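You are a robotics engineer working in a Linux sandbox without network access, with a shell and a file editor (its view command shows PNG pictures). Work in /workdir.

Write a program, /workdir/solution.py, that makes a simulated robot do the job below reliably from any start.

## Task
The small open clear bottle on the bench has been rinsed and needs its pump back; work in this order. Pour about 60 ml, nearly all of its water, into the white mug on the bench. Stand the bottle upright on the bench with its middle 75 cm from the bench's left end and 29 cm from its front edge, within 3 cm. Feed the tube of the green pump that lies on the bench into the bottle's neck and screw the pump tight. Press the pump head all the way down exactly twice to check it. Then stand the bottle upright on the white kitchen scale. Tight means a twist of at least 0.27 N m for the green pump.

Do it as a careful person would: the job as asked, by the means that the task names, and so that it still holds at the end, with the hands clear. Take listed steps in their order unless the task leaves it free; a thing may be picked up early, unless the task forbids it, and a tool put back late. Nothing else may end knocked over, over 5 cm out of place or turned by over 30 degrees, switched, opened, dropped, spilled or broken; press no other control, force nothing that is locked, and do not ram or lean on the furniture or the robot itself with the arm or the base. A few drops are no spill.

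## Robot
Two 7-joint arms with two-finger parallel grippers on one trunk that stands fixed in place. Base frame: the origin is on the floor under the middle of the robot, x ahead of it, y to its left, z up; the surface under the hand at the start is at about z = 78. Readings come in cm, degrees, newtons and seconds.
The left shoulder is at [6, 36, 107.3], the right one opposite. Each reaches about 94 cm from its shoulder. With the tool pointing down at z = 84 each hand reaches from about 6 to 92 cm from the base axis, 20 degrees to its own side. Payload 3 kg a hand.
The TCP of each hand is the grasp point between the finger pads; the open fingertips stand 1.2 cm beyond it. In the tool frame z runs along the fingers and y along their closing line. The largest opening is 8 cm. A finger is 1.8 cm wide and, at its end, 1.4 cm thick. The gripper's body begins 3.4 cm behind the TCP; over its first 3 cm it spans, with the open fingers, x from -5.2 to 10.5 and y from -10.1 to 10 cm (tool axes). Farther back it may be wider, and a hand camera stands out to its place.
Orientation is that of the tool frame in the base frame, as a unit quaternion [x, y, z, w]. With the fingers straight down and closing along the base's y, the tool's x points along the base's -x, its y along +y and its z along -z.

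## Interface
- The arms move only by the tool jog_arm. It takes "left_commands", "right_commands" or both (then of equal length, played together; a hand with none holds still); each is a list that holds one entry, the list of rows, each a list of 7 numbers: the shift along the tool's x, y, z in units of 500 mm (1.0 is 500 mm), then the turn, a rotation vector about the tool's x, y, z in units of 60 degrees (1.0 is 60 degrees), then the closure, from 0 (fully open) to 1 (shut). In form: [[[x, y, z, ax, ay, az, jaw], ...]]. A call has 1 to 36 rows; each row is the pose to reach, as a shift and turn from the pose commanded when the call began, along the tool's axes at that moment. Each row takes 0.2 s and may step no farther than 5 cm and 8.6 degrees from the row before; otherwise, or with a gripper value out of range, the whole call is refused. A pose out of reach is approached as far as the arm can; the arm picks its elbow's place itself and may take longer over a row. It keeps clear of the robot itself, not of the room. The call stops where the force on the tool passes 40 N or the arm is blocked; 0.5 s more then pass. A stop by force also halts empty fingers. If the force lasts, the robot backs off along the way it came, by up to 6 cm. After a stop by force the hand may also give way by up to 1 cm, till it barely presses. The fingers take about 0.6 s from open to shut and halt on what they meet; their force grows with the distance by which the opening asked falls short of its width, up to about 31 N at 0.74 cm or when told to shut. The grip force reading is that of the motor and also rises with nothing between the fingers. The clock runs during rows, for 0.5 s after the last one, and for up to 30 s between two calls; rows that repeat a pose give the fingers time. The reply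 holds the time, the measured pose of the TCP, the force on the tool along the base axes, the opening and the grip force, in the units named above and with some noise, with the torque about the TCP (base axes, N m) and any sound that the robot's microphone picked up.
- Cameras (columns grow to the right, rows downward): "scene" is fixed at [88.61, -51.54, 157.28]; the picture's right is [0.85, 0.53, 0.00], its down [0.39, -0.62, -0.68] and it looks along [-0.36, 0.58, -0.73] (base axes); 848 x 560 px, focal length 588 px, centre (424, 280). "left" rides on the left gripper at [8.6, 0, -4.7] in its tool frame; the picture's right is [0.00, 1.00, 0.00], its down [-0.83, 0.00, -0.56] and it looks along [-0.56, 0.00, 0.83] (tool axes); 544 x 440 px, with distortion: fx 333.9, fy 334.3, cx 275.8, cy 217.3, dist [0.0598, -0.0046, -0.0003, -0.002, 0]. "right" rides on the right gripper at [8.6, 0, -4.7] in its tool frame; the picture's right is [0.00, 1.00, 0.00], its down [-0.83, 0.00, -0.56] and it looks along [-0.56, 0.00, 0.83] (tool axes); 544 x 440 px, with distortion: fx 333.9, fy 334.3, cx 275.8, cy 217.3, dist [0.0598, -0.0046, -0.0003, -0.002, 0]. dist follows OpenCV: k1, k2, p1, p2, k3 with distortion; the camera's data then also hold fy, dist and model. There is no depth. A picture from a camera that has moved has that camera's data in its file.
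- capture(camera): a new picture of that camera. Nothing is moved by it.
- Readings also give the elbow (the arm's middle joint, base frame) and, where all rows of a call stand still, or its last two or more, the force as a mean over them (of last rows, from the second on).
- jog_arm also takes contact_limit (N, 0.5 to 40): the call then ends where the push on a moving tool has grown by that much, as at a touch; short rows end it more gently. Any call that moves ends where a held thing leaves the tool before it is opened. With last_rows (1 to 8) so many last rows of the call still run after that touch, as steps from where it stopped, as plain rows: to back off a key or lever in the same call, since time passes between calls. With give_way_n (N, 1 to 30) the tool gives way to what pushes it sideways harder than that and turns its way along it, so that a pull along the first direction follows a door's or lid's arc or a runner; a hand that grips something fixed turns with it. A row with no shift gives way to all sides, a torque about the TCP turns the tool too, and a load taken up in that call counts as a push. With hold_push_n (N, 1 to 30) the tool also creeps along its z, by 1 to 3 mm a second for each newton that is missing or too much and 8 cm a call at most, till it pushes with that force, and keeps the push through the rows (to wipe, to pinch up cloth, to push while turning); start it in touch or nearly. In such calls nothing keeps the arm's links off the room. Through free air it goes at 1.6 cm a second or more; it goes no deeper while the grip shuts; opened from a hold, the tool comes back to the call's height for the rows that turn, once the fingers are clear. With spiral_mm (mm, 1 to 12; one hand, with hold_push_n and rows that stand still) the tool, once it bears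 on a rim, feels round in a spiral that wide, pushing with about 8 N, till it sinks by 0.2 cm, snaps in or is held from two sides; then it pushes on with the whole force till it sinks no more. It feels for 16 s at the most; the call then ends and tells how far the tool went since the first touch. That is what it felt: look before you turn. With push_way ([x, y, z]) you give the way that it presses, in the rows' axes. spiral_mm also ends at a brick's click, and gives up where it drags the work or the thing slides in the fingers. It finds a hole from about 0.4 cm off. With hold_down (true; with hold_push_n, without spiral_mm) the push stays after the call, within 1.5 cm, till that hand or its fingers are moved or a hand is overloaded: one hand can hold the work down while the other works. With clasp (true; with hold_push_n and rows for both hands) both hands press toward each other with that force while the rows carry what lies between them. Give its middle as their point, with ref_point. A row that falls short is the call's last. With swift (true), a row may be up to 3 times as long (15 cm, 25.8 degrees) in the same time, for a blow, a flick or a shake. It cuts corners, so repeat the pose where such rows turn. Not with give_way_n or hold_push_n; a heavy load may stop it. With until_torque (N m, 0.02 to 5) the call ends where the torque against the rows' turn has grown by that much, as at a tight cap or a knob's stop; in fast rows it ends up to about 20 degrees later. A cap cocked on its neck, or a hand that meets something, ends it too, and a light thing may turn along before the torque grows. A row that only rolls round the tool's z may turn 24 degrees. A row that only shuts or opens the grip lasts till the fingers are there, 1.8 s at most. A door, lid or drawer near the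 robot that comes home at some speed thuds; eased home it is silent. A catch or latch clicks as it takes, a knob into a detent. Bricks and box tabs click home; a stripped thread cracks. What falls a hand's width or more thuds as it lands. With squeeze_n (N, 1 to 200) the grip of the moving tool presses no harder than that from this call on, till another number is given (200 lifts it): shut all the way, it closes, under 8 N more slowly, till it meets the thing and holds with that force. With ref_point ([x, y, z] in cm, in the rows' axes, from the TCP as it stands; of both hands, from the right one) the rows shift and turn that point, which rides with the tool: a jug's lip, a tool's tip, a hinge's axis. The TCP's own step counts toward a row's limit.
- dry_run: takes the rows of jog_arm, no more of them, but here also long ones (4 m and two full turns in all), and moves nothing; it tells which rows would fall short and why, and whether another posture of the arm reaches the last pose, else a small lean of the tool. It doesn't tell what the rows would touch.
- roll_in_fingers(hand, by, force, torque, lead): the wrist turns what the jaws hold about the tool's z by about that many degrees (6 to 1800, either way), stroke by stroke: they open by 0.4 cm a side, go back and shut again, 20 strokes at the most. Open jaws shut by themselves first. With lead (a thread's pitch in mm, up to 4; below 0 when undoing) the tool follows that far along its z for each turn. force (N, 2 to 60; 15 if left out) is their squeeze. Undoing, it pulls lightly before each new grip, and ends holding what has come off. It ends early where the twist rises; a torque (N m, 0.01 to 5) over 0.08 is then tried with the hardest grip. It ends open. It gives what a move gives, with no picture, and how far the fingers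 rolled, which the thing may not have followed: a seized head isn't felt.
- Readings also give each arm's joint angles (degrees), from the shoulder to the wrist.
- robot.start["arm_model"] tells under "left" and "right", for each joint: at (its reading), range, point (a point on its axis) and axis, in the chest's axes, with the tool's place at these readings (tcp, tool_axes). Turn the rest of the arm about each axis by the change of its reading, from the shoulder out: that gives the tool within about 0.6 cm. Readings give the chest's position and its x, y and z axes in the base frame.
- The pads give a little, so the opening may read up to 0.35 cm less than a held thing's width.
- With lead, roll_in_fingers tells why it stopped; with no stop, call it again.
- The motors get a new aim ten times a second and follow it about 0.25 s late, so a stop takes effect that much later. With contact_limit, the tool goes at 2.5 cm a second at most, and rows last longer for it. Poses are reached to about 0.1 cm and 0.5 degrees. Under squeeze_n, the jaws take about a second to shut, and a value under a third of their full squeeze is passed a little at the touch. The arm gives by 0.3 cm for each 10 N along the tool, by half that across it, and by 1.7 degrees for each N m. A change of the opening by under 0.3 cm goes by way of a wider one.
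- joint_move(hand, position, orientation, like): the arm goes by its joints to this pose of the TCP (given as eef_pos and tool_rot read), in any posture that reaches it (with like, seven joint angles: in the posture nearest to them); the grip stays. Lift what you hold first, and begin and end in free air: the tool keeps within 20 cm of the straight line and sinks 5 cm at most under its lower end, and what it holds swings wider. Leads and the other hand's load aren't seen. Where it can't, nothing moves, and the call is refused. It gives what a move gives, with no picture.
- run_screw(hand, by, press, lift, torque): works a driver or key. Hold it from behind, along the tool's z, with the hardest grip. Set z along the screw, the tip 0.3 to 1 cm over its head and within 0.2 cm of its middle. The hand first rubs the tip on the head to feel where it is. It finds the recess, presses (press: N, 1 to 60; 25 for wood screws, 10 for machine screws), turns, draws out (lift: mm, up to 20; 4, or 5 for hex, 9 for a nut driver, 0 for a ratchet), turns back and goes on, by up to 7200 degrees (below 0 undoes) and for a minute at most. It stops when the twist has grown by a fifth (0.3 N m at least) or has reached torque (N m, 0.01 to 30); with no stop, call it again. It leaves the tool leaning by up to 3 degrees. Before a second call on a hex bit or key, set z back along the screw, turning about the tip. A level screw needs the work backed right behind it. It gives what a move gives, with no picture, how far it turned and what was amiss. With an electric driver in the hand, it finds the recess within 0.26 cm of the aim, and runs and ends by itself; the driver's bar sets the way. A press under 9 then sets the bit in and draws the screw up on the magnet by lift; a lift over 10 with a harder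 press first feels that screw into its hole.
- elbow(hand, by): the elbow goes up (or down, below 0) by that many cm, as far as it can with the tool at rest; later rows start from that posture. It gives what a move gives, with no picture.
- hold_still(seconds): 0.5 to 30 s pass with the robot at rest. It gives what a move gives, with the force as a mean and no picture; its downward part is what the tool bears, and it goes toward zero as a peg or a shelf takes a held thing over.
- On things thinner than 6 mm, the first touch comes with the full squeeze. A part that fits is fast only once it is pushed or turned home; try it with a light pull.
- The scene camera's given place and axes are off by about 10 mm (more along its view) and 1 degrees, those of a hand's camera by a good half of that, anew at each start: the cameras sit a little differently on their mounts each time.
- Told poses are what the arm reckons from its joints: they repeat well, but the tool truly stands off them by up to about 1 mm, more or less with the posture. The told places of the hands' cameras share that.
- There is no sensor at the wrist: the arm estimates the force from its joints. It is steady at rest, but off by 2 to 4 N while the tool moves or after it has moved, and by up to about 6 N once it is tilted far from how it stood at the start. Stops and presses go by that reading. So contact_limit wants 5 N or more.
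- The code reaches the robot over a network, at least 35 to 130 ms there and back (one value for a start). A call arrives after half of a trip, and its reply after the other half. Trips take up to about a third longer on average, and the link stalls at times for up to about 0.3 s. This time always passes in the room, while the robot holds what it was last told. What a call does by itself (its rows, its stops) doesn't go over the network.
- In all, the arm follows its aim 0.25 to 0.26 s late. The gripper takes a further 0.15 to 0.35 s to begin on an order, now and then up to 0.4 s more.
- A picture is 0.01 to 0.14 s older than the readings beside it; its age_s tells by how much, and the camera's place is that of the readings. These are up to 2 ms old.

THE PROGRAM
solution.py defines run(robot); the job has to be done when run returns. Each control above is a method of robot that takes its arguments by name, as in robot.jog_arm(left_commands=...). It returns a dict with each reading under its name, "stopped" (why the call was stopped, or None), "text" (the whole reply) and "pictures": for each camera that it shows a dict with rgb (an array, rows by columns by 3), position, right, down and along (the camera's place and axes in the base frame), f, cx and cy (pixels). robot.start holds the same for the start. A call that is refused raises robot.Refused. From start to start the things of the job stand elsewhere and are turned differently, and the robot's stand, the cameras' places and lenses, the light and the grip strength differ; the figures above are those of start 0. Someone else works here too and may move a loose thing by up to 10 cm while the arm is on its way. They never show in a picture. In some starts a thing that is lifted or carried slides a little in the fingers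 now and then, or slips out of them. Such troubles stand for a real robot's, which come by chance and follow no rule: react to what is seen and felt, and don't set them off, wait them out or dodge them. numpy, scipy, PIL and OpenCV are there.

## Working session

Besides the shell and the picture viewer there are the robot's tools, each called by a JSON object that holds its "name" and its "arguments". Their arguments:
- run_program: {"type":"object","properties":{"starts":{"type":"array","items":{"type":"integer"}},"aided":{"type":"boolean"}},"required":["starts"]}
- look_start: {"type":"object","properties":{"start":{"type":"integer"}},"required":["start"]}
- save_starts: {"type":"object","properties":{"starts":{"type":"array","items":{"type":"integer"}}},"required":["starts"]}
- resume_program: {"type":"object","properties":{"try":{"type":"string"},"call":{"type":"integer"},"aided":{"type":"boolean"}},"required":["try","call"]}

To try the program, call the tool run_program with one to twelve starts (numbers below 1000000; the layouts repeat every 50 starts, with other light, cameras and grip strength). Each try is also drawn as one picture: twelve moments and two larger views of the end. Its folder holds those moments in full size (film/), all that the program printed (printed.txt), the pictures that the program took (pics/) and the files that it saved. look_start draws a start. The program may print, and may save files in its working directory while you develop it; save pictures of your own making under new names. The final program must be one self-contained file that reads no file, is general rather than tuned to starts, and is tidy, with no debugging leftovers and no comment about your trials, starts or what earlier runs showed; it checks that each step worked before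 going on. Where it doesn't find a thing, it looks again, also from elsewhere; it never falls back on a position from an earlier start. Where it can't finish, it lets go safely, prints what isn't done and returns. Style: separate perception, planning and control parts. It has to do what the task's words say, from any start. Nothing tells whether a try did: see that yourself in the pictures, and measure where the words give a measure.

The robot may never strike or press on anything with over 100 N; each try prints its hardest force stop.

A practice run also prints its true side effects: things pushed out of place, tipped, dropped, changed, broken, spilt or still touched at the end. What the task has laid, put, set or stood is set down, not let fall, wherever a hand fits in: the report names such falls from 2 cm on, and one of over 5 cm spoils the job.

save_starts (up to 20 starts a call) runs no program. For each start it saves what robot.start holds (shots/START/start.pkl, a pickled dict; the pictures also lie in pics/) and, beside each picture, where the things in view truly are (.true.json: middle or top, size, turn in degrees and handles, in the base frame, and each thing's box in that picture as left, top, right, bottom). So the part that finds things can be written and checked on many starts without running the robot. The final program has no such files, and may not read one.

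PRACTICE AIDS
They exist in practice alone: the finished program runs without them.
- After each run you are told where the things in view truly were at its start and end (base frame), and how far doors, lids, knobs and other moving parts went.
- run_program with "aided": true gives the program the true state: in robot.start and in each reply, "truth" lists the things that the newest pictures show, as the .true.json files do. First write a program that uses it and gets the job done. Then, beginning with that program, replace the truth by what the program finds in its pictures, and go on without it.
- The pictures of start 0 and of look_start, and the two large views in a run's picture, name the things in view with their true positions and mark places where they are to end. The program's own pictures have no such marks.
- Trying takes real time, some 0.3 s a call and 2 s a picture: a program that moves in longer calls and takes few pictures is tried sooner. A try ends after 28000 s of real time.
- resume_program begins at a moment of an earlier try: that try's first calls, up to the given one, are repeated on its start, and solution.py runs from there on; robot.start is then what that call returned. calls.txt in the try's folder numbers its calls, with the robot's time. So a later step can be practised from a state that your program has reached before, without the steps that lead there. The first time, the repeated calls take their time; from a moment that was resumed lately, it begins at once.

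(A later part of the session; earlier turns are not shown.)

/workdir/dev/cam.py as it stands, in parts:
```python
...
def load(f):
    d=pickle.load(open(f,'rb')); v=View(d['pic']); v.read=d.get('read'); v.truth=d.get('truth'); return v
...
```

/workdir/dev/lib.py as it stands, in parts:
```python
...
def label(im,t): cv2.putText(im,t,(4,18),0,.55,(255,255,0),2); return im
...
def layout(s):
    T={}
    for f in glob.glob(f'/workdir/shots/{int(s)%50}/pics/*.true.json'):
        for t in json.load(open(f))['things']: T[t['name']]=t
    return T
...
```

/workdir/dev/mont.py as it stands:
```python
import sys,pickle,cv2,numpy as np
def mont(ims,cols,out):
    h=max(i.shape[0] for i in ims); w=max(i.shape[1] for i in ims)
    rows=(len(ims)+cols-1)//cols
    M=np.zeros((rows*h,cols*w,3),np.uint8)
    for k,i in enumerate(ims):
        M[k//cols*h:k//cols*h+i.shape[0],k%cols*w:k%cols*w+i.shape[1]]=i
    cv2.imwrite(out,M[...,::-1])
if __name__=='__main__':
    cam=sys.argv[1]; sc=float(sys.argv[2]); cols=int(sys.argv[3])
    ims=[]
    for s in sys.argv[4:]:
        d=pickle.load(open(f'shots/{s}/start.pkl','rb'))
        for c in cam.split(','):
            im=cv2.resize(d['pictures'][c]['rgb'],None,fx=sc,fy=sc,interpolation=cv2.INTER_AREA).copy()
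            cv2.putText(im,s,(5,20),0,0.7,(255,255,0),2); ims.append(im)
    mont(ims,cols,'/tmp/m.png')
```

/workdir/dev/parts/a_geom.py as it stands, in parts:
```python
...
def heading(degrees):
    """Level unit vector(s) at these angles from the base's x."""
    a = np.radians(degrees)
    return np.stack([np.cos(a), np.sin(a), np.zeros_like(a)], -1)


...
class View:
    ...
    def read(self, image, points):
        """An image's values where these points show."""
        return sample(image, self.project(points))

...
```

View /workdir/start0/pics/000_scene.png

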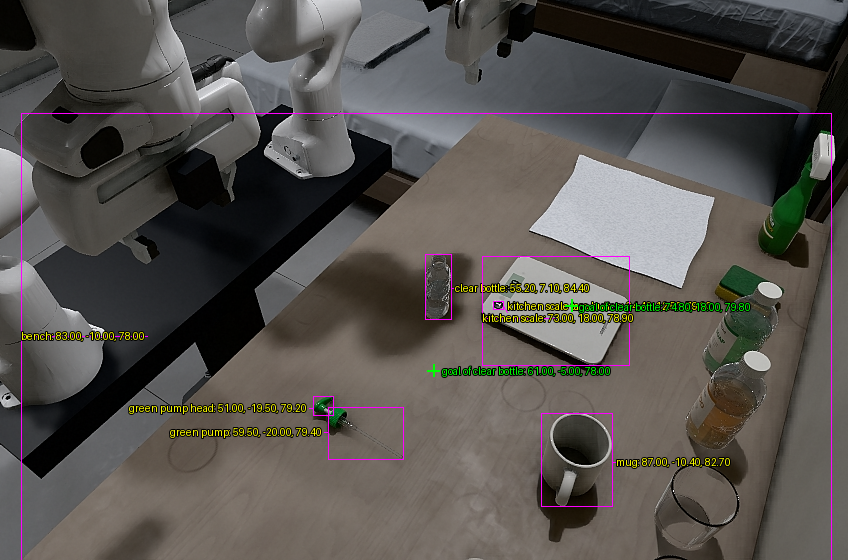

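```bash
cd /workdir; cat dev/e2.py; echo -----; cat dev/e3.py; python - <<'E'
exec(open('dev/lib.py').read())
for s in range(30):
    T=layout(s); B=np.array(T['bench']['top'][:2]) if 'bench' in T else None
    def g(n):
        if n not in T: return '-'
        t=T[n]; c=np.array(t.get('centre',t.get('top'))[:2])
        if n=='mug': c=c-1.9*heading(t['yaw'])[:2]
        return f"{c-B-[-22,5]} {t.get('yaw')}"
    print(s,'goal',B+[-22,5],'| bot',g('clear bottle'),'| mug',g('mug'),'| pump',g('green pump'),'| scale',g('kitchen scale'))
E
```

```text
def bearing(h,p):
    return np.degrees(np.arctan2(p[1]-(36 if h=='left' else -36),p[0]-6))
def tr(b,n):
    t=b.truth[n]; print('  TRUE',n,{k:v for k,v in t.items() if k not in('name','size','box')})
def run(robot):
    b=Bot(robot); T=b.truth
    bot=np.array(T['clear bottle']['centre']); m=T['mug']; ya=np.radians(m['yaw'])
    mug=np.array(m['centre'][:2]); print(m)
    bench=np.array(T['bench']['top']); goal=bench+[-22,5,0]
    h='left' if np.hypot(*(mug-[6,36]))<np.hypot(*(mug-[6,-36])) else 'right'; o='left' if h=='right' else 'right'
    s=1 if h=='left' else -1; P=8
    b.move(o,[50,-s*40,118],down_frame(0))
    g=np.r_[bot[:2],84.5]; gy=bearing(h,g)+s*58; R=side_frame(gy,P); d=unit(R[:,2]*[1,1,0])
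    b.move(h,g-9*d+[0,0,22],side_frame(gy+s*55,90))
    b.move(h,g-9*d+[0,0,14],side_frame(gy+s*25,50))
    b.move(h,g-9*d+[0,0,1.5],R); b.cap(h,'a1')
    b.move(h,g-.3*d,R,step=1.5); b.cap(h,'a2')
    b.grip(h,1,squeeze_n=20); b.cap(h,'a3'); tr(b,'clear bottle')
    b.move(h,g+[0,0,10],R); b.cap('scene','a4'); tr(b,'clear bottle')
    u=np.array([np.cos(np.radians(P)),0,-np.sin(np.radians(P))]); be=bearing(h,mug)
    def pose(th):
        R=rot(Z,be-s*56)@rot(Y,th)@rot(Z,s*np.interp(th,[45,115],[55,73]))@side_frame(0,P)
        a=R@u; dn=unit(-Z+a*a[2]); hh=unit(a*[1,1,0])
        lip=np.r_[mug,np.interp(th,[45,75,90,115],[98,94,92.3,90.5])]-1.3*hh
        return lip-6.3*a-1.1*dn-.3*R[:,2],R
    b.move(h,*pose(45)); b.cap('scene','a5'); b.cap(h,'a6')
    for t0,t1 in((45,70),(70,80),(80,90),(90,100),(100,115)):
        r=b.path(h,[pose(t) for t in np.linspace(t0,t1,11)[1:]]); p,R1=b.pose(h)
        print(t1,p-pose(t1)[0],r[h+'_joint angles'],r['t'],r[h+'_opening'],r['text'][-200:] if 'sound' in r['text'] else '')
        b.cap('scene',f's{t1}'); b.cap(h,f'h{t1}'); tr(b,'clear bottle'); tr(b,'mug')
    b.r.hold_still(seconds=2)
    b.path(h,[pose(t) for t in np.linspace(115,45,15)[1:]])
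    R=side_frame(bearing(h,goal)+s*58,P); d=unit(R[:,2]*[1,1,0])
    b.move(h,goal+[0,0,17]-.3*d,R); b.move(h,goal+[0,0,7.5]-.3*d,R)
    r=b.move(h,goal+[0,0,5.5]-.3*d,R,step=.2,contact_limit=6); print(r['text'])
    b.cap('scene','a7'); tr(b,'clear bottle')
    b.grip(h,0); b.move(h,b.pose(h)[0]-9*d+[0,0,1]); b.cap(h,'a8'); tr(b,'clear bottle')
-----
def bearing(h,p):
    return np.degrees(np.arctan2(p[1]-(36 if h=='left' else -36),p[0]-6))
def tr(b,*ns):
    for n in ns:
        t=b.truth.get(n,{}); print('  TRUE',n,{k:v for k,v in t.items() if k not in('name','size','box','moves','shut_open')})
def run(robot):
    b=Bot(robot); T=b.truth; h='right'
    p,R=b.pose(h); gy=np.degrees(np.arctan2(R[1,2],R[0,2]))
    b.move(h,p+[0,0,12],side_frame(gy-25,50))
    b.move(h,p+[0,-8,18],side_frame(gy-55,90))
    col=np.array([54.15,-20,79.4]); PP=14
    R=side_frame(180,90+PP)
    b.move(h,col+[0,0,15],R); b.cap(h,'c0')
    b.move(h,col+[0,0,4],R,jaw=.3); b.cap(h,'c1')
    b.move(h,col+[0,0,0.25],R,step=1); b.cap(h,'c2')
    b.grip(h,1,squeeze_n=200); b.cap(h,'c3'); tr(b,'green pump','green pump head')
    b.move(h,col+[0,0,12],R); b.cap(h,'c4'); tr(b,'green pump','green pump head')
    bot=np.array([61.1,-4.9,78])
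    b.move(h,[58,-22,103],side_frame(100,70)); 
    b.move(h,[58,-22,103],side_frame(70,PP)); b.cap(h,'c5'); tr(b,'green pump','green pump head')
    L='left'; RL=side_frame(-60,0); d=RL[:,2]
    b.move(L,bot-10*d+[0,0,25],side_frame(-100,70))
    b.move(L,bot-10*d+[0,0,12],RL); b.cap(L,'d0')
    b.move(h,bot+[0,0,26],side_frame(70,PP)); b.cap(L,'d1')
    b.move(L,bot-12*d+[0,0,20],RL); b.cap(L,'d2');b.cap('scene','d3')
    b.move(L,bot-10*d+[0,0,6.2],RL); b.cap(L,'d4')
    b.move(L,bot-.4*d+[0,0,6.2],RL,step=1.5); b.cap(L,'d5')
    b.grip(L,1,squeeze_n=200); b.cap(L,'d6'); b.cap(h,'d7'); b.cap('scene','d8');tr(b,'clear bottle','green pump','green pump head')
    for yaw in (40,50,60,70,90,110,130,140):
        print(yaw,b.r.dry_run(right_commands=[b.rows(h,[(bot+[0,0,26],side_frame(yaw,PP)),(bot+[0,0,12.3],side_frame(yaw,PP))],1)])['text'])
0 goal [61. -5.] | bot [-5.8 12.1] -89.0 | mug [25.7  -3.52] -81.0 | pump [ -1.5 -15. ] -90.0 | scale [12. 23.] -90.0
1 goal [61.  5.] | bot [-6.3 11.9] -17.0 | mug [16.7 -1.9] -3.0 | pump [ -1.5 -15. ] -90.0 | scale [12. 23.] -90.0
2 goal [66. -5.] | bot [-6.8  8.5] -172.0 | mug [24.48 -9.26] -54.0 | pump [ -1.5 -15. ] -90.0 | scale [12. 23.] -90.0
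3 goal [71.  0.] | bot [-8.9 11.9] 76.0 | mug [19.42 -1.17] -106.0 | pump [ -1.5 -15. ] -90.0 | scale [12. 23.] -90.0
4 goal [66. -5.] | bot [-9.2 11.9] 141.0 | mug [20.4   6.42] -19.0 | pump [ -1.5 -15. ] -90.0 | scale -
5 goal [71.  0.] | bot [-10.2  11.3] 2.0 | mug [13.02  4.67] -134.0 | pump [ -1.5 -15. ] -90.0 | scale -
6 goal [61.  0.] | bot [-8.6 12.4] -113.0 | mug [18.67 -5.09] 83.0 | pump [ -1.5 -15. ] -90.0 | scale [12. 23.] -90.0
7 goal [66.  0.] | bot [-1.7  8.5] -76.0 | mug [25.7 -6.3] -93.0 | pump [ -1.5 -15. ] -90.0 | scale [12. 23.] -90.0
8 goal [71. -5.] | bot [-5.5 11.1] -68.0 | mug [17.78 -7.6 ] -141.0 | pump [ -1.5 -15. ] -90.0 | scale -
9 goal [71.  5.] | bot [-3.4  8.7] -61.0 | mug [18.21 -9.41] 148.0 | pump [ -1.5 -15. ] -90.0 | scale [12. 23.] -90.0
10 goal [71.  5.] | bot [-4.1 11.9] -65.0 | mug [ 12.27 -24.76] -114.0 | pump [ -1.5 -15. ] -90.0 | scale -
11 goal [71. -5.] | bot [-7.3 10.5] -131.0 | mug [15.77 -8.76] 169.0 | pump [ -1.5 -15. ] -90.0 | scale [12. 23.] -90.0
12 goal [66.  5.] | bot [-7.8 11.2] 136.0 | mug [ 11.47 -23.86] -114.0 | pump [ -1.5 -15. ] -90.0 | scale [12. 23.] -90.0
13 goal [66.  5.] | bot [-4.2 12.3] 14.0 | mug [ 17.52 -10.9 ] -39.0 | pump [ -1.5 -15. ] -90.0 | scale [12. 23.] -90.0
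14 goal [61.  0.] | bot [-2.   9.5] -6.0 | mug [30.52 -0.3 ] -155.0 | pump [ -1.5 -15. ] -90.0 | scale -
15 goal [66.  0.] | bot [-4.7  8.2] 134.0 | mug [11.32  4.53] 69.0 | pump [ -1.5 -15. ] -90.0 | scale [12. 23.] -90.0
16 goal [61.  0.] | bot [-2.2  9.4] 130.0 | mug [ 11.72 -11.5 ] -9.0 | pump [ -1.5 -15. ] -90.0 | scale [12. 23.] -90.0
17 goal [66.  0.] | bot [-11.    9.1] 74.0 | mug [25.23 -5.51] 116.0 | pump [ -1.5 -15. ] -90.0 | scale -
18 goal [61.  0.] | bot [-6.7  9.6] -85.0 | mug [28.23 -2.11] -85.0 | pump [ -1.5 -15. ] -90.0 | scale [12. 23.] -90.0
19 goal [66. -5.] | bot [-8.3 12.3] -12.0 | mug [22.05 -2.15] 30.0 | pump [ -1.5 -15. ] -90.0 | scale -
20 goal [66.  5.] | bot [-9.1  8.2] -57.0 | mug [  7.59 -27.24] -68.0 | pump [ -1.5 -15. ] -90.0 | scale [12. 23.] -90.0
21 goal [66.  0.] | bot [-3.5 11.5] 6.0 | mug [  5.53 -24.55] -103.0 | pump [ -1.5 -15. ] -90.0 | scale -
22 goal [71.  0.] | bot [-10.9   9.5] -23.0 | mug [18.2  -8.06] 78.0 | pump [ -1.5 -15. ] -90.0 | scale -
23 goal [71.  5.] | bot [-7.6 11.9] -157.0 | mug [23.71  6.01] 162.0 | pump [ -1.5 -15. ] -90.0 | scale [12. 23.] -90.0
24 goal [66.  5.] | bot [-2.7  8.9] 113.0 | mug [  6.4  -22.72] -99.0 | pump [ -1.5 -15. ] -90.0 | scale -
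25 goal [71.  0.] | bot [-10.9   8.8] 129.0 | mug [  8.6  -27.07] 2.0 | pump [ -1.5 -15. ] -90.0 | scale -
26 goal [61. -5.] | bot [-1.3  9.5] 134.0 | mug [16.27  1.26] -169.0 | pump [ -1.5 -15. ] -90.0 | scale [12. 23.] -90.0
27 goal [56.  0.] | bot [-5.7  8.8] -43.0 | mug [29.63 -8.59] 123.0 | pump [ -1.5 -15. ] -90.0 | scale [12. 23.] -90.0
28 goal [66.  0.] | bot [-3.7 11.4] -75.0 | mug [22.8   0.02] 99.0 | pump [ -1.5 -15. ] -90.0 | scale -
29 goal [66.  5.] | bot [-4.6  8.3] -140.0 | mug [23.32  4.84] -143.0 | pump [ -1.5 -15. ] -90.0 | scale [12. 23.] -90.0
```

```bash
cd /workdir; cut -c1-210 runs/006_start0/printed.txt | grep -v '^move\|^grip' | head -60; echo; cut -c1-210 runs/007_start0/printed.txt | grep -v '^move\|^grip' | head -40
```

```text
  TRUE green pump {'centre': [61.0, -4.8, 88.7], 'yaw': 130.0, 'tilt': 0, 'foot_top_z': [82.2, 95.1]}
STOP right stopped in row 19 (right hand): the force on the tool changed by as much as was asked; the commanded pose now lies on the row's line, as far along as the tool got
  TRUE green pump {'centre': [61.1, -4.8, 85.6], 'yaw': 130.0, 'tilt': 1, 'foot_top_z': [79.2, 92.1]}
  TRUE clear bottle {'centre': [61.2, -4.8, 84.4], 'yaw': -100.0, 'tilt': 1, 'foot_top_z': [78.0, 90.9]}
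["stopped in row 19 (right hand): the force on the tool changed by as much as was asked; the commanded pose now lies on the row's line, as far along as the tool got"]
0 100 [61.12, -4.95, 90.93] F [-1.5, 0.1, -3.5] T [0.4, 0.03, -0.08] LT [-0.5, 0.69, 0.29] 2.77 []
0 75 [61.15, -4.88, 90.9] F [-1.5, 1.1, -3.0] T [0.3, 0.05, -0.17] LT [-0.81, 0.5, 0.26] 2.77 []
0 50 [61.1, -4.91, 90.87] F [-2.2, -0.6, -2.9] T [0.2, -0.07, -0.2] LT [-0.72, 0.54, 0.34] 2.77 []
  TRUE green pump {'centre': [61.2, -4.8, 85.6], 'yaw': 55.0, 'tilt': 0, 'foot_top_z': [79.1, 92.0]}
  TRUE clear bottle {'centre': [61.2, -4.8, 84.4], 'yaw': -100.0, 'tilt': 0, 'foot_top_z': [78.0, 90.8]}
1 100 [61.13, -4.93, 90.77] F [0.8, 3.4, -3.6] T [0.55, 0.18, -0.03] LT [-0.33, 0.36, 0.29] 2.77 []
1 75 [61.13, -4.9, 90.74] F [0.3, 1.9, -2.6] T [0.29, -0.05, -0.22] LT [-0.38, 0.25, 0.21] 2.77 []
1 50 [61.18, -4.92, 90.72] F [-0.5, 2.6, -1.5] T [0.15, 0.09, -0.2] LT [-0.54, 0.31, 0.2] 2.77 []
  TRUE green pump {'centre': [61.2, -4.9, 85.5], 'yaw': -21.0, 'tilt': 0, 'foot_top_z': [79.0, 91.9]}
  TRUE clear bottle {'centre': [61.2, -4.9, 84.4], 'yaw': -100.0, 'tilt': 0, 'foot_top_z': [78.0, 90.8]}
2 100 [61.13, -4.92, 90.69] F [-0.1, 3.5, -2.5] T [0.37, 0.23, -0.02] LT [-0.49, 0.31, 0.05] 2.77 []
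2 75 [61.09, -4.9, 90.66] F [0.7, 3.2, -3.9] T [0.36, -0.01, -0.29] LT [-0.44, 0.29, 0.27] 2.77 []
2 50 [61.09, -4.95, 90.65] F [-0.3, 3.9, -1.6] T [0.3, -0.09, -0.32] LT [-0.45, 0.3, 0.18] 2.77 []
  TRUE green pump {'centre': [61.1, -4.9, 85.4], 'yaw': -97.0, 'tilt': 0, 'foot_top_z': [79.0, 91.9]}
  TRUE clear bottle {'centre': [61.1, -4.9, 84.4], 'yaw': -100.0, 'tilt': 0, 'foot_top_z': [78.0, 90.8]}
3 100 [61.1, -4.93, 90.6] F [0.1, 2.4, -2.3] T [0.4, 0.33, -0.08] LT [-0.41, 0.35, 0.25] 2.77 []
3 75 [61.12, -4.9, 90.58] F [-0.3, 2.5, -2.7] T [0.5, 0.01, -0.23] LT [-0.52, 0.28, 0.37] 2.77 []
3 50 [61.14, -4.92, 90.55] F [0.3, 0.1, -0.5] T [0.32, 0.26, -0.04] LT [-0.53, 0.3, 0.16] 2.77 []
  TRUE green pump {'centre': [61.2, -4.9, 85.4], 'yaw': -174.0, 'tilt': 0, 'foot_top_z': [78.9, 91.8]}
  TRUE clear bottle {'centre': [61.1, -4.9, 84.4], 'yaw': -99.0, 'tilt': 0, 'foot_top_z': [78.0, 90.8]}
4 100 [61.11, -4.97, 90.59] F [0.5, 1.8, -3.3] T [0.49, 0.04, -0.07] LT [-0.45, 0.49, 0.28] 2.77 []
4 75 [61.12, -4.97, 90.55] F [0.9, 2.5, -3.6] T [0.46, 0.17, -0.03] LT [-0.67, 0.13, 0.37] 2.77 []
4 50 [61.15, -4.96, 90.53] F [-1.2, 1.5, -2.1] T [0.08, -0.12, -0.21] LT [-0.34, 0.5, 0.17] 2.77 []
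  TRUE green pump {'centre': [61.2, -4.9, 85.3], 'yaw': 109.0, 'tilt': 0, 'foot_top_z': [78.8, 91.7]}
  TRUE clear bottle {'centre': [61.2, -4.9, 84.4], 'yaw': -99.0, 'tilt': 0, 'foot_top_z': [78.0, 90.8]}
5 100 [61.06, -4.86, 90.46] F [0.5, 2.4, -3.3] T [0.51, 0.23, 0.17] LT [-0.55, 0.43, 0.39] 2.77 []
5 75 [61.1, -4.86, 90.45] F [0.8, 2.7, -3.4] T [0.55, -0.01, -0.15] LT [-0.51, 0.29, 0.11] 2.77 []
5 50 [61.1, -4.88, 90.43] F [1.8, 3.5, -1.9] T [0.28, -0.3, -0.12] LT [-0.5, 0.32, 0.06] 2.77 []
  TRUE green pump {'centre': [61.1, -5.0, 85.2], 'yaw': 33.0, 'tilt': 0, 'foot_top_z': [78.8, 91.7]}
  TRUE clear bottle {'centre': [61.1, -4.9, 84.4], 'yaw': -99.0, 'tilt': 0, 'foot_top_z': [78.0, 90.8]}

0 110 110.3 pump 19.0 bot -99.0 [61.18, -4.88, 90.48] F [-0.9, 2.9, -2.6] T [0.24, 0.34, 0.04] LT [-0.6, 0.36, 0.25] 2.8 4.14 []
0 95 95.3 pump 4.0 bot -99.0 [61.15, -4.85, 90.47] F [0.0, -0.4, -3.5] T [0.4, 0.27, -0.11] LT [-0.69, 0.19, 0.2] 2.8 4.14 []
0 80 80.3 pump -11.0 bot -99.0 [61.16, -4.85, 90.46] F [1.5, 1.9, -3.3] T [0.34, -0.02, -0.16] LT [-0.71, 0.28, 0.41] 2.8 4.14 []
0 65 65.6 pump -26.0 bot -99.0 [61.19, -4.86, 90.44] F [-0.9, 0.9, -2.3] T [0.31, -0.09, -0.13] LT [-0.43, 0.45, 0.1] 2.8 4.14 []
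0 50 50.9 pump -41.0 bot -99.0 [61.14, -4.87, 90.39] F [0.6, 2.0, -1.6] T [0.11, 0.06, -0.02] LT [-0.59, 0.37, -0.07] 2.8 4.14 []
  TRUE green pump {'centre': [61.1, -4.9, 85.2], 'yaw': -41.0, 'tilt': 0, 'foot_top_z': [78.7, 91.6]}
  TRUE clear bottle {'centre': [61.1, -4.9, 84.4], 'yaw': -99.0, 'tilt': 0, 'foot_top_z': [78.0, 90.8]}
1 110 110.6 pump -48.0 bot -99.0 [61.08, -4.83, 90.45] F [0.7, 2.1, -4.3] T [0.53, 0.23, 0.24] LT [-0.52, 0.39, -0.13] 2.77 4.14 []
1 95 95.9 pump -55.0 bot -105.0 [61.14, -4.95, 90.42] F [1.5, 2.0, 1.0] T [0.37, 0.13, 0.46] LT [-0.54, 0.43, -0.29] 2.77 4.2 []
1 80 80.4 pump -55.0 bot -104.0 [61.15, -5.14, 90.39] F [1.5, -1.1, -1.2] T [0.16, 0.02, 0.29] LT [-0.72, 0.17, -0.21] 2.77 4.2 []
1 65 65.6 pump -55.0 bot -105.0 [61.13, -4.98, 90.39] F [1.9, -0.1, -0.2] T [0.29, -0.01, 0.3] LT [-0.57, 0.38, -0.23] 2.77 4.2 []
1 50 50.6 pump -55.0 bot -105.0 [61.2, -4.9, 90.4] F [1.7, 2.7, 0.8] T [-0.1, -0.08, -0.2] LT [-0.37, 0.34, -0.02] 2.77 4.2 []
  TRUE green pump {'centre': [61.0, -5.2, 85.1], 'yaw': -55.0, 'tilt': 1, 'foot_top_z': [78.7, 91.6]}
  TRUE clear bottle {'centre': [61.1, -5.2, 84.4], 'yaw': -105.0, 'tilt': 1, 'foot_top_z': [78.0, 90.8]}
2 110 109.7 pump -55.0 bot -105.0 [60.89, -4.86, 90.38] F [2.3, 2.9, -2.9] T [0.46, 0.42, 0.33] LT [-0.47, 0.18, -0.24] 2.8 4.2 []
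2 95 95.1 pump -56.0 bot -105.0 [60.99, -5.01, 90.36] F [3.3, 0.4, -2.3] T [0.56, 0.07, 0.53] LT [-0.48, 0.44, -0.4] 2.77 4.2 []
2 80 79.8 pump -55.0 bot -105.0 [61.01, -4.85, 90.37] F [4.4, 1.5, -2.1] T [0.36, -0.15, 0.28] LT [-0.57, 0.29, -0.28] 2.8 4.2 []
2 65 64.5 pump -56.0 bot -105.0 [61.07, -4.73, 90.39] F [5.9, 3.4, -2.6] T [0.38, -0.37, 0.35] LT [-0.41, 0.13, -0.41] 2.8 4.2 []
2 50 49.5 pump -56.0 bot -105.0 [61.24, -4.7, 90.42] F [9.1, 4.8, -0.6] T [0.2, -0.17, 0.22] LT [-0.32, -0.12, -0.43] 2.72 4.2 []
  TRUE green pump {'centre': [60.7, -5.4, 85.2], 'yaw': -56.0, 'tilt': 1, 'foot_top_z': [78.7, 91.6]}
  TRUE clear bottle {'centre': [60.7, -5.4, 84.4], 'yaw': -105.0, 'tilt': 1, 'foot_top_z': [78.0, 90.9]}
3 110 109.4 pump -55.0 bot -105.0 [60.58, -5.24, 90.35] F [9.4, 5.0, -1.8] T [0.5, 0.22, 0.48] LT [-0.53, 0.08, -0.24] 2.8 4.2 []
3 95 94.7 pump -56.0 bot -105.0 [60.51, -5.05, 90.37] F [8.2, 7.3, -3.6] T [0.74, -0.13, 0.5] LT [-0.39, 0.17, -0.24] 2.77 4.2 []
3 80 79.4 pump -56.0 bot -106.0 [60.61, -4.94, 90.42] F [10.6, 8.7, -2.9] T [0.44, -0.07, 0.4] LT [-0.06, -0.01, -0.27] 2.74 4.2 []
3 65 64.4 pump -56.0 bot -106.0 [60.83, -4.84, 90.45] F [10.9, 10.2, -1.4] T [0.22, -0.14, 0.04] LT [0.07, -0.28, 0.06] 2.58 4.23 []
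3 50 48.9 pump -56.0 bot -106.0 [61.07, -4.82, 90.5] F [14.7, 9.5, -1.8] T [0.39, -0.15, 0.17] LT [-0.21, -0.4, -0.11] 2.27 4.26 []
  TRUE green pump {'centre': [60.4, -5.8, 85.3], 'yaw': -56.0, 'tilt': 3, 'foot_top_z': [78.7, 91.8]}
  TRUE clear bottle {'centre': [60.4, -5.8, 84.5], 'yaw': -106.0, 'tilt': 4, 'foot_top_z': [78.0, 91.1]}
```

```bash
cd /workdir; cut -c1-230 runs/008_start0/printed.txt | head -70; cat runs/009_start56/printed.txt | cut -c1-200; head -30 runs/009_start56/calls.txt | cut -c1-200
```

```text
held [0.31, 0.11, 0.44] [-0.57, 0.43, -0.33]
held [0.35, 0.13, 0.39] [-0.61, 0.43, -0.26]
held [0.33, 0.1, 0.39] [-0.63, 0.41, -0.24]
grip right 4.76 0.1 [0.1, 0.0, -2.5] [0.33, 0.24, -0.17]
free [0.44, 0.26, -0.22] [-0.49, 0.49, 0.32]
free [0.41, 0.31, -0.26] [-0.53, 0.46, 0.34]
free [0.35, 0.28, -0.22] [-0.52, 0.47, 0.29]
move right t=185.4 at [ 61.55 -10.8   91.43] err [-0.29  0.11  0.02] 1.7 q [0.7, 31.5, 7.2, 113.7, 81.4, 74.4, 36.2] F [-0.9, 1.8, -3.2]
move right t=187.6 at [ 61.18  -7.94 102.94] err [ 0.08 -0.04 -0.06] 0.5 q [15.3, 10.6, 4.4, 116.7, 50.1, 50.1, 77.1] F [0.9, 0.1, -3.0]
move right t=189.6 at [61.07 -4.87 98.05] err [-0.03  0.03  0.05] 0.3 q [31.4, 19.7, -2.1, 105.7, 0.9, 54.7, 118.5] F [1.4, -0.1, 0.3]
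  TRUE green pump {'centre': [61.3, -5.0, 85.1], 'yaw': -54.0, 'tilt': 0, 'foot_top_z': [78.7, 91.6]}
  TRUE green pump head {'centre': [61.0, -5.5, 93.6], 'handles': [[61.3, -5.1, 94.3]], 'axis': [0.0, 0.01, -1.0], 'now': -0.0}
move right t=190.5 at [61.09 -4.83 95.96] err [-0.01  0.07 -0.04] 0.2 q [31.4, 21.3, -2.1, 106.7, 1.0, 52.0, 118.9] F [0.6, 0.3, 0.2]
0 [61.09, -4.83, 95.75] [0.2, 0.3, 0.6] [-3.3, 3.7, 0.4] -0.0 []
1 [61.08, -4.82, 95.55] [0.1, 2.0, 0.5] [-2.6, 3.8, -0.2] -0.0 []
2 [61.1, -4.8, 95.5] [0.4, 2.0, 2.7] [-3.0, 3.5, -0.8] -0.0 []
3 [61.07, -4.82, 95.48] [1.5, 2.0, 5.2] [-3.3, 3.3, 0.6] -0.0 []
4 [61.08, -4.84, 95.35] [1.5, 1.0, 6.4] [-3.3, 3.2, 0.4] 0.13 []
5 [61.12, -4.81, 95.2] [0.0, 0.9, 7.6] [-2.7, 1.8, 1.4] 0.27 []
6 [61.09, -4.81, 95.11] [0.6, 1.0, 7.7] [-2.9, 3.0, 0.5] 0.34 []
7 [61.1, -4.8, 94.99] [1.4, 0.3, 9.4] [-2.9, 3.4, 0.2] 0.46 []
8 [61.12, -4.8, 94.84] [0.2, 0.3, 11.1] [-2.6, 4.1, 0.3] 0.62 []
9 [61.14, -4.79, 94.7] [-0.2, -0.1, 12.8] [-2.1, 5.0, 0.3] 0.76 ['heard: click']
10 [61.16, -4.78, 94.58] [-0.8, -0.4, 13.5] [-1.4, 4.5, 0.9] 0.87 []
11 [61.16, -4.76, 94.45] [-2.0, -0.8, 16.4] [-2.1, 4.1, 1.0] 1.0 []
12 [61.16, -4.76, 94.35] [-2.7, -1.2, 17.7] [-1.3, 4.6, 0.7] 1.1 []
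13 [61.15, -4.77, 94.34] [-2.1, -0.6, 21.2] [-1.8, 3.3, 1.7] 1.1 []
move right t=207.8 at [61.1  -5.01 95.77] err [ 0.   -0.11 -1.23] 0.6 q [31.4, 21.3, -2.2, 107.0, 1.1, 51.8, 118.7] F [0.8, 0.9, -1.6]
  TRUE green pump {'centre': [61.2, -5.0, 85.2], 'yaw': -54.0, 'tilt': 0, 'foot_top_z': [78.7, 91.6]}
  TRUE green pump head {'centre': [61.0, -5.5, 93.7], 'handles': [[61.3, -5.1, 94.3]], 'axis': [0.0, 0.01, -1.0], 'now': -0.0}
move right t=210.5 at [61.18 -4.87 94.32] err [0.08 0.03 1.32] 0.6 q [31.6, 22.5, -2.3, 107.6, 0.9, 49.4, 119.0] F [-5.2, -4.5, 21.9]
['heard: click'] 1.1
move right t=211.7 at [ 61.01  -4.95 100.72] err [-0.09 -0.05 -1.28] 0.6 q [31.6, 17.7, -2.3, 104.5, 0.9, 57.8, 118.9] F [2.7, 0.2, -1.7]
move right t=214.8 at [ 53.22 -26.8  113.01] err [0.12 0.1  0.01] 0.0 q [21.6, -13.9, -9.8, 124.9, -2.4, 68.8, 103.0] F [-1.0, 0.0, -0.5]
move left t=216.0 at [61.06 -4.5  91.16] err [ 0.02 -0.01 -0.03] 0.1 q [5.4, 34.8, 24.3, 119.1, 140.6, 59.0, 6.5] F [-3.8, 4.3, -0.7]
move left t=218.4 at [74.52 18.28 90.03] err [-0.02 -0.03  0.03] 0.3 q [-7.9, 39.4, 13.5, 110.2, 125.4, 63.4, 19.6] F [-4.7, 2.8, -0.5]
STOP left stopped in row 16 (left hand): the force on the tool changed by as much as was asked; the commanded pose now lies on the row's line, as far along as the tool got
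move left t=222.2 at [74.56 18.3  85.99] err [ 0.02 -0.01  0.99] 0.3 q [-7.9, 45.1, 13.1, 107.5, 125.4, 65.5, 16.8] F [-4.3, 2.4, 0.2]
grip left 7.98 0.1 [-4.4, 2.7, -0.6] [-0.56, 0.34, 0.28]
move left t=224.9 at [69.41 24.43 86.97] err [-0.01  0.   -0.01] 0.3 q [-13.8, 37.7, 11.2, 119.8, 121.3, 71.7, 15.7] F [-0.6, 1.8, 0.6]
move left t=226.4 at [67.43 26.8  97.01] err [-0.05  0.07  0.04] 0.0 q [-16.6, 21.2, 11.7, 128.7, 119.1, 70.3, 24.1] F [-3.3, 2.0, 0.3]
move left t=1.8 at [ 49.78  44.99 121.4 ] err [-0.02 -0.01 -0.06] 0.3 q [-3.6, 1.3, -5.5, 93.7, -5.1, 116.5, -10.2] F [-1.3, 1.4, -0.3]
move left t=4.9 at [ 62.75  16.06 120.78] err [ 0.02  0.06 -0.09] 0.3 q [12.6, 22.9, 6.6, 64.8, 3.4, 109.6, 19.9] F [-1.3, 0.0, -0.8]
move right t=6.1 at [ 62.68 -19.99 120.87] err [-0.05  0.01 -0.  ] 0.2 q [9.5, 19.7, 6.0, 69.4, 2.7, 108.2, 15.9] F [-1.3, 0.3, 0.7]
  TRUE clear bottle [52.4, 12.4, 84.4] -113.0 0
  TRUE mug [79.9, -3.2, 82.7] 83.0 0
move left t=9.2 at [ 50.14  41.81 118.01] err [ 0.14 -0.19  0.01] 0.4 q [-0.4, -20.8, -6.0, 124.3, -2.4, 76.6, -5.6] F [-0.9, 0.3, -0.7]
move right t=13.2 at [49.32 15.72 99.39] err [0.   0.04 0.1 ] 0.1 q [38.5, 34.7, 26.4, 85.2, -47.4, 81.2, -55.6] F [-2.0, 0.2, 1.2]
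  TRUE clear bottle [52.4, 12.4, 84.4] -113.0 0
move right t=15.0 at [40.67 14.86 93.51] err [0.02 0.01 0.01] 0.3 q [49.7, 29.8, 23.4, 108.5, -74.2, 79.1, -43.6] F [-0.3, -0.8, -0.1]
move right t=16.5 at [43.5  14.26 86.04] err [-0.09  0.02  0.04] 0.2 q [57.9, 41.8, 14.3, 109.9, -98.9, 86.5, -30.6] F [-3.1, -1.7, -0.1]
  TRUE clear bottle [52.4, 12.4, 84.4] -113.0 0
move right t=18.3 at [52.17 12.36 84.54] err [ 0.06 -0.1   0.04] 0.2 q [53.0, 45.3, 9.6, 104.9, -105.0, 79.5, -31.4] F [-3.0, -2.6, -0.5]
  TRUE clear bottle [52.4, 12.4, 84.4] -113.0 0
grip right 4.75 23.9 [-2.3, -3.1, -0.9] [0.53, -0.3, 0.38]
STOP right stopped in row 4 (right hand): the held thing left the tool; the commanded pose is now the measured one
move right t=22.1 at [52.37 12.38 95.42] err [-0.03 -0.02 -0.08] 0.2 q [51.8, 31.6, 10.5, 110.4, -101.9, 77.1, -39.0] F [-1.3, -1.2, -0.7]
  TRUE clear bottle [52.5, 12.4, 84.4] -118.0 0
move right t=25.0 at [ 72.87 -10.52  97.52] err [ 0.03  0.06 -0.08] 0.5 q [20.6, 26.5, -0.7, 102.1, -163.8, 12.9, -45.1] F [0.1, 0.0, -1.1]
  TRUE mug [79.9, -3.2, 82.7] 83.0 0
  TRUE clear bottle [52.5, 12.4, 84.4] -118.0 0
move right t=26.6 at [ 78.39 -10.26  94.54] err [-0.01 -0.07  0.1 ] 0.2 q [43.7, 43.4, -33.9, 86.4, -122.6, 0.4, -84.4] F [-0.5, -1.1, 0.1]
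  TRUE mug [79.9, -3.2, 82.7] 83.0 0
  TRUE clear bottle [52.5, 12.4, 84.4] -118.0 0
1 1.8 s jog_arm
2 1.9 s capture
3 4.9 s jog_arm
4 6.1 s jog_arm
5 6.2 s capture
6 6.4 s capture
7 9.2 s jog_arm
8 13.2 s jog_arm
9 13.3 s capture
10 15.0 s jog_arm
11 16.5 s jog_arm
12 16.7 s capture
13 18.3 s jog_arm
14 18.4 s capture
15 20.1 s jog_arm
16 22.1 s jog_arm
17 22.2 s capture
18 25.0 s jog_arm
19 25.1 s capture
20 26.6 s jog_arm
21 26.7 s capture
```

```bash
cd /workdir; python - <<'E'
exec(open('dev/lib.py').read())
S=pickle.load(open('shots/3/start.pkl','rb'))
print([k for k in S]); print({k:v for k,v in S['pictures']['left'].items() if k!='rgb'})
print([j['range'] for j in S['arm_model']['right']['joints']] if 'joints' in S['arm_model']['right'] else S['arm_model']['right'].keys())
print(set(layout(s)['bench']['top'][2] for s in range(30)))
E
grep -h "reach\|short" runs/005_start0/printed.txt | cut -c1-400; ls runs/006_start0 runs/007_start0 runs/008_start0 runs/005_start0; cat dev/across.py; cat dev/mont.py
```

```text
['stopped', 'text', 't', 'left_eef_pos', 'left_tool_rot', 'left_contact_force', 'left_ft_torque', 'left_opening', 'left_finger_force', 'left_joint angles', 'left_elbow', 'right_eef_pos', 'right_tool_rot', 'right_contact_force', 'right_ft_torque', 'right_opening', 'right_finger_force', 'right_joint angles', 'right_elbow', 'chest position', 'chest axes', 'pictures', 'arm_model']
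{'position': array([ 50.88,  29.93, 115.79]), 'right': array([-0.,  1., -0.]), 'down': array([0.83, 0.  , 0.56]), 'along': array([ 0.56,  0.  , -0.83]), 'f': 333.9, 'cx': 275.8, 'cy': 217.3, 'fy': 334.3, 'dist': array([ 0.06, -0.  , -0.  , -0.  ,  0.  ]), 'model': 'radial', 'age_s': 0.036}
dict_keys(['at', 'range', 'point', 'axis', 'slides', 'tcp', 'tool_axes'])
{78.0}
40 every row is in reach
50 every row is in reach
60 every row is in reach
70 every row is in reach
90 every row is in reach
110 every row is in reach
130 every row is in reach
140 every row is in reach
runs/005_start0:
c0.pkl
c1.pkl
c2.pkl
c3.pkl
c4.pkl
c5.pkl
calls.txt
d0.pkl
d1.pkl
d2.pkl
d3.pkl
d4.pkl
d5.pkl
d6.pkl
d7.pkl
d8.pkl
film
film.png
mounts.pk
pics
printed.txt
solution.py

runs/006_start0:
calls.txt
e0.pkl
e1.pkl
e2.pkl
e3.pkl
e4.pkl
e5.pkl
film
film.png
k0.pkl
k1.pkl
k2.pkl
k3.pkl
k4.pkl
k5.pkl
mounts.pk
pics
printed.txt
solution.py

runs/007_start0:
calls.txt
film
film.png
k0.pkl
k0_110.pkl
k0_50.pkl
k0_65.pkl
k0_80.pkl
k0_95.pkl
k1.pkl
k1_110.pkl
k1_50.pkl
k1_65.pkl
k1_80.pkl
k1_95.pkl
k2.pkl
k2_110.pkl
k2_50.pkl
k2_65.pkl
k2_80.pkl
k2_95.pkl
k3.pkl
k3_110.pkl
k3_50.pkl
k3_65.pkl
k3_80.pkl
k3_95.pkl
mounts.pk
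pics
printed.txt
solution.py

runs/008_start0:
calls.txt
film
film.png
m0.pkl
m1.pkl
m2.pkl
m3.pkl
m4.pkl
m5.pkl
m6.pkl
m7.pkl
m8.pkl
mounts.pk
n0.pkl
n1.pkl
n2.pkl
n3.pkl
pics
printed.txt
solution.py
import sys,pickle,cv2,numpy as np,glob
sys.path.insert(0,'/workdir/dev')
from mont import mont
pat=sys.argv[1]; sc=float(sys.argv[2]); cols=int(sys.argv[3]); out=sys.argv[4]; ims=[]
for d in sorted(glob.glob(pat)):
  for n in sys.argv[5:]:
    fs=glob.glob(f'{d}/{n}.pkl')
    if not fs: continue
    im=pickle.load(open(fs[0],'rb'))['pic']['rgb']
    im=cv2.resize(im,None,fx=sc,fy=sc,interpolation=cv2.INTER_CUBIC if sc>1 else cv2.INTER_AREA).copy()
    cv2.putText(im,d.split('start')[-1]+' '+n,(5,20),0,0.6,(255,255,0),2); ims.append(im)
mont(ims,cols,out)
import sys,pickle,cv2,numpy as np
def mont(ims,cols,out):
    h=max(i.shape[0] for i in ims); w=max(i.shape[1] for i in ims)
    rows=(len(ims)+cols-1)//cols
    M=np.zeros((rows*h,cols*w,3),np.uint8)
    for k,i in enumerate(ims):
        M[k//cols*h:k//cols*h+i.shape[0],k%cols*w:k%cols*w+i.shape[1]]=i
    cv2.imwrite(out,M[...,::-1])
if __name__=='__main__':
    cam=sys.argv[1]; sc=float(sys.argv[2]); cols=int(sys.argv[3])
    ims=[]
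    for s in sys.argv[4:]:
        d=pickle.load(open(f'shots/{s}/start.pkl','rb'))
        for c in cam.split(','):
            im=cv2.resize(d['pictures'][c]['rgb'],None,fx=sc,fy=sc,interpolation=cv2.INTER_AREA).copy()
            cv2.putText(im,s,(5,20),0,0.7,(255,255,0),2); ims.append(im)
    mont(ims,cols,'/tmp/m.png')
```

```bash
cd /workdir; python - <<'E'
exec(open('dev/lib.py').read())
S=pickle.load(open('shots/3/start.pkl','rb'))
print(S['arm_model']['right']['range'])
print(repr(S['pictures']['left']['down'].tolist()))
ims=[]
for d,n in (('runs/006_start0','e3'),('runs/006_start0','e4'),('runs/006_start0','k3'),('runs/008_start0','m0'),('runs/008_start0','m1'),('runs/008_start0','n0'),('runs/008_start0','n1'),('runs/008_start0','n2'),('runs/006_start0','e5')):
    im=pickle.load(open(f'{d}/{n}.pkl','rb'))['pic']['rgb'].copy(); ims.append(label(im,n))
mont(ims,3,'/tmp/m.png')
E
```

```text
[[-164.0, 164.0], [-99.0, 99.0], [-164.0, 164.0], [6.0, 174.0], [-164.0, 164.0], [-33.0, 179.0], [-209.0, 119.0]]
[0.8265, 0.0035, 0.5631]
```

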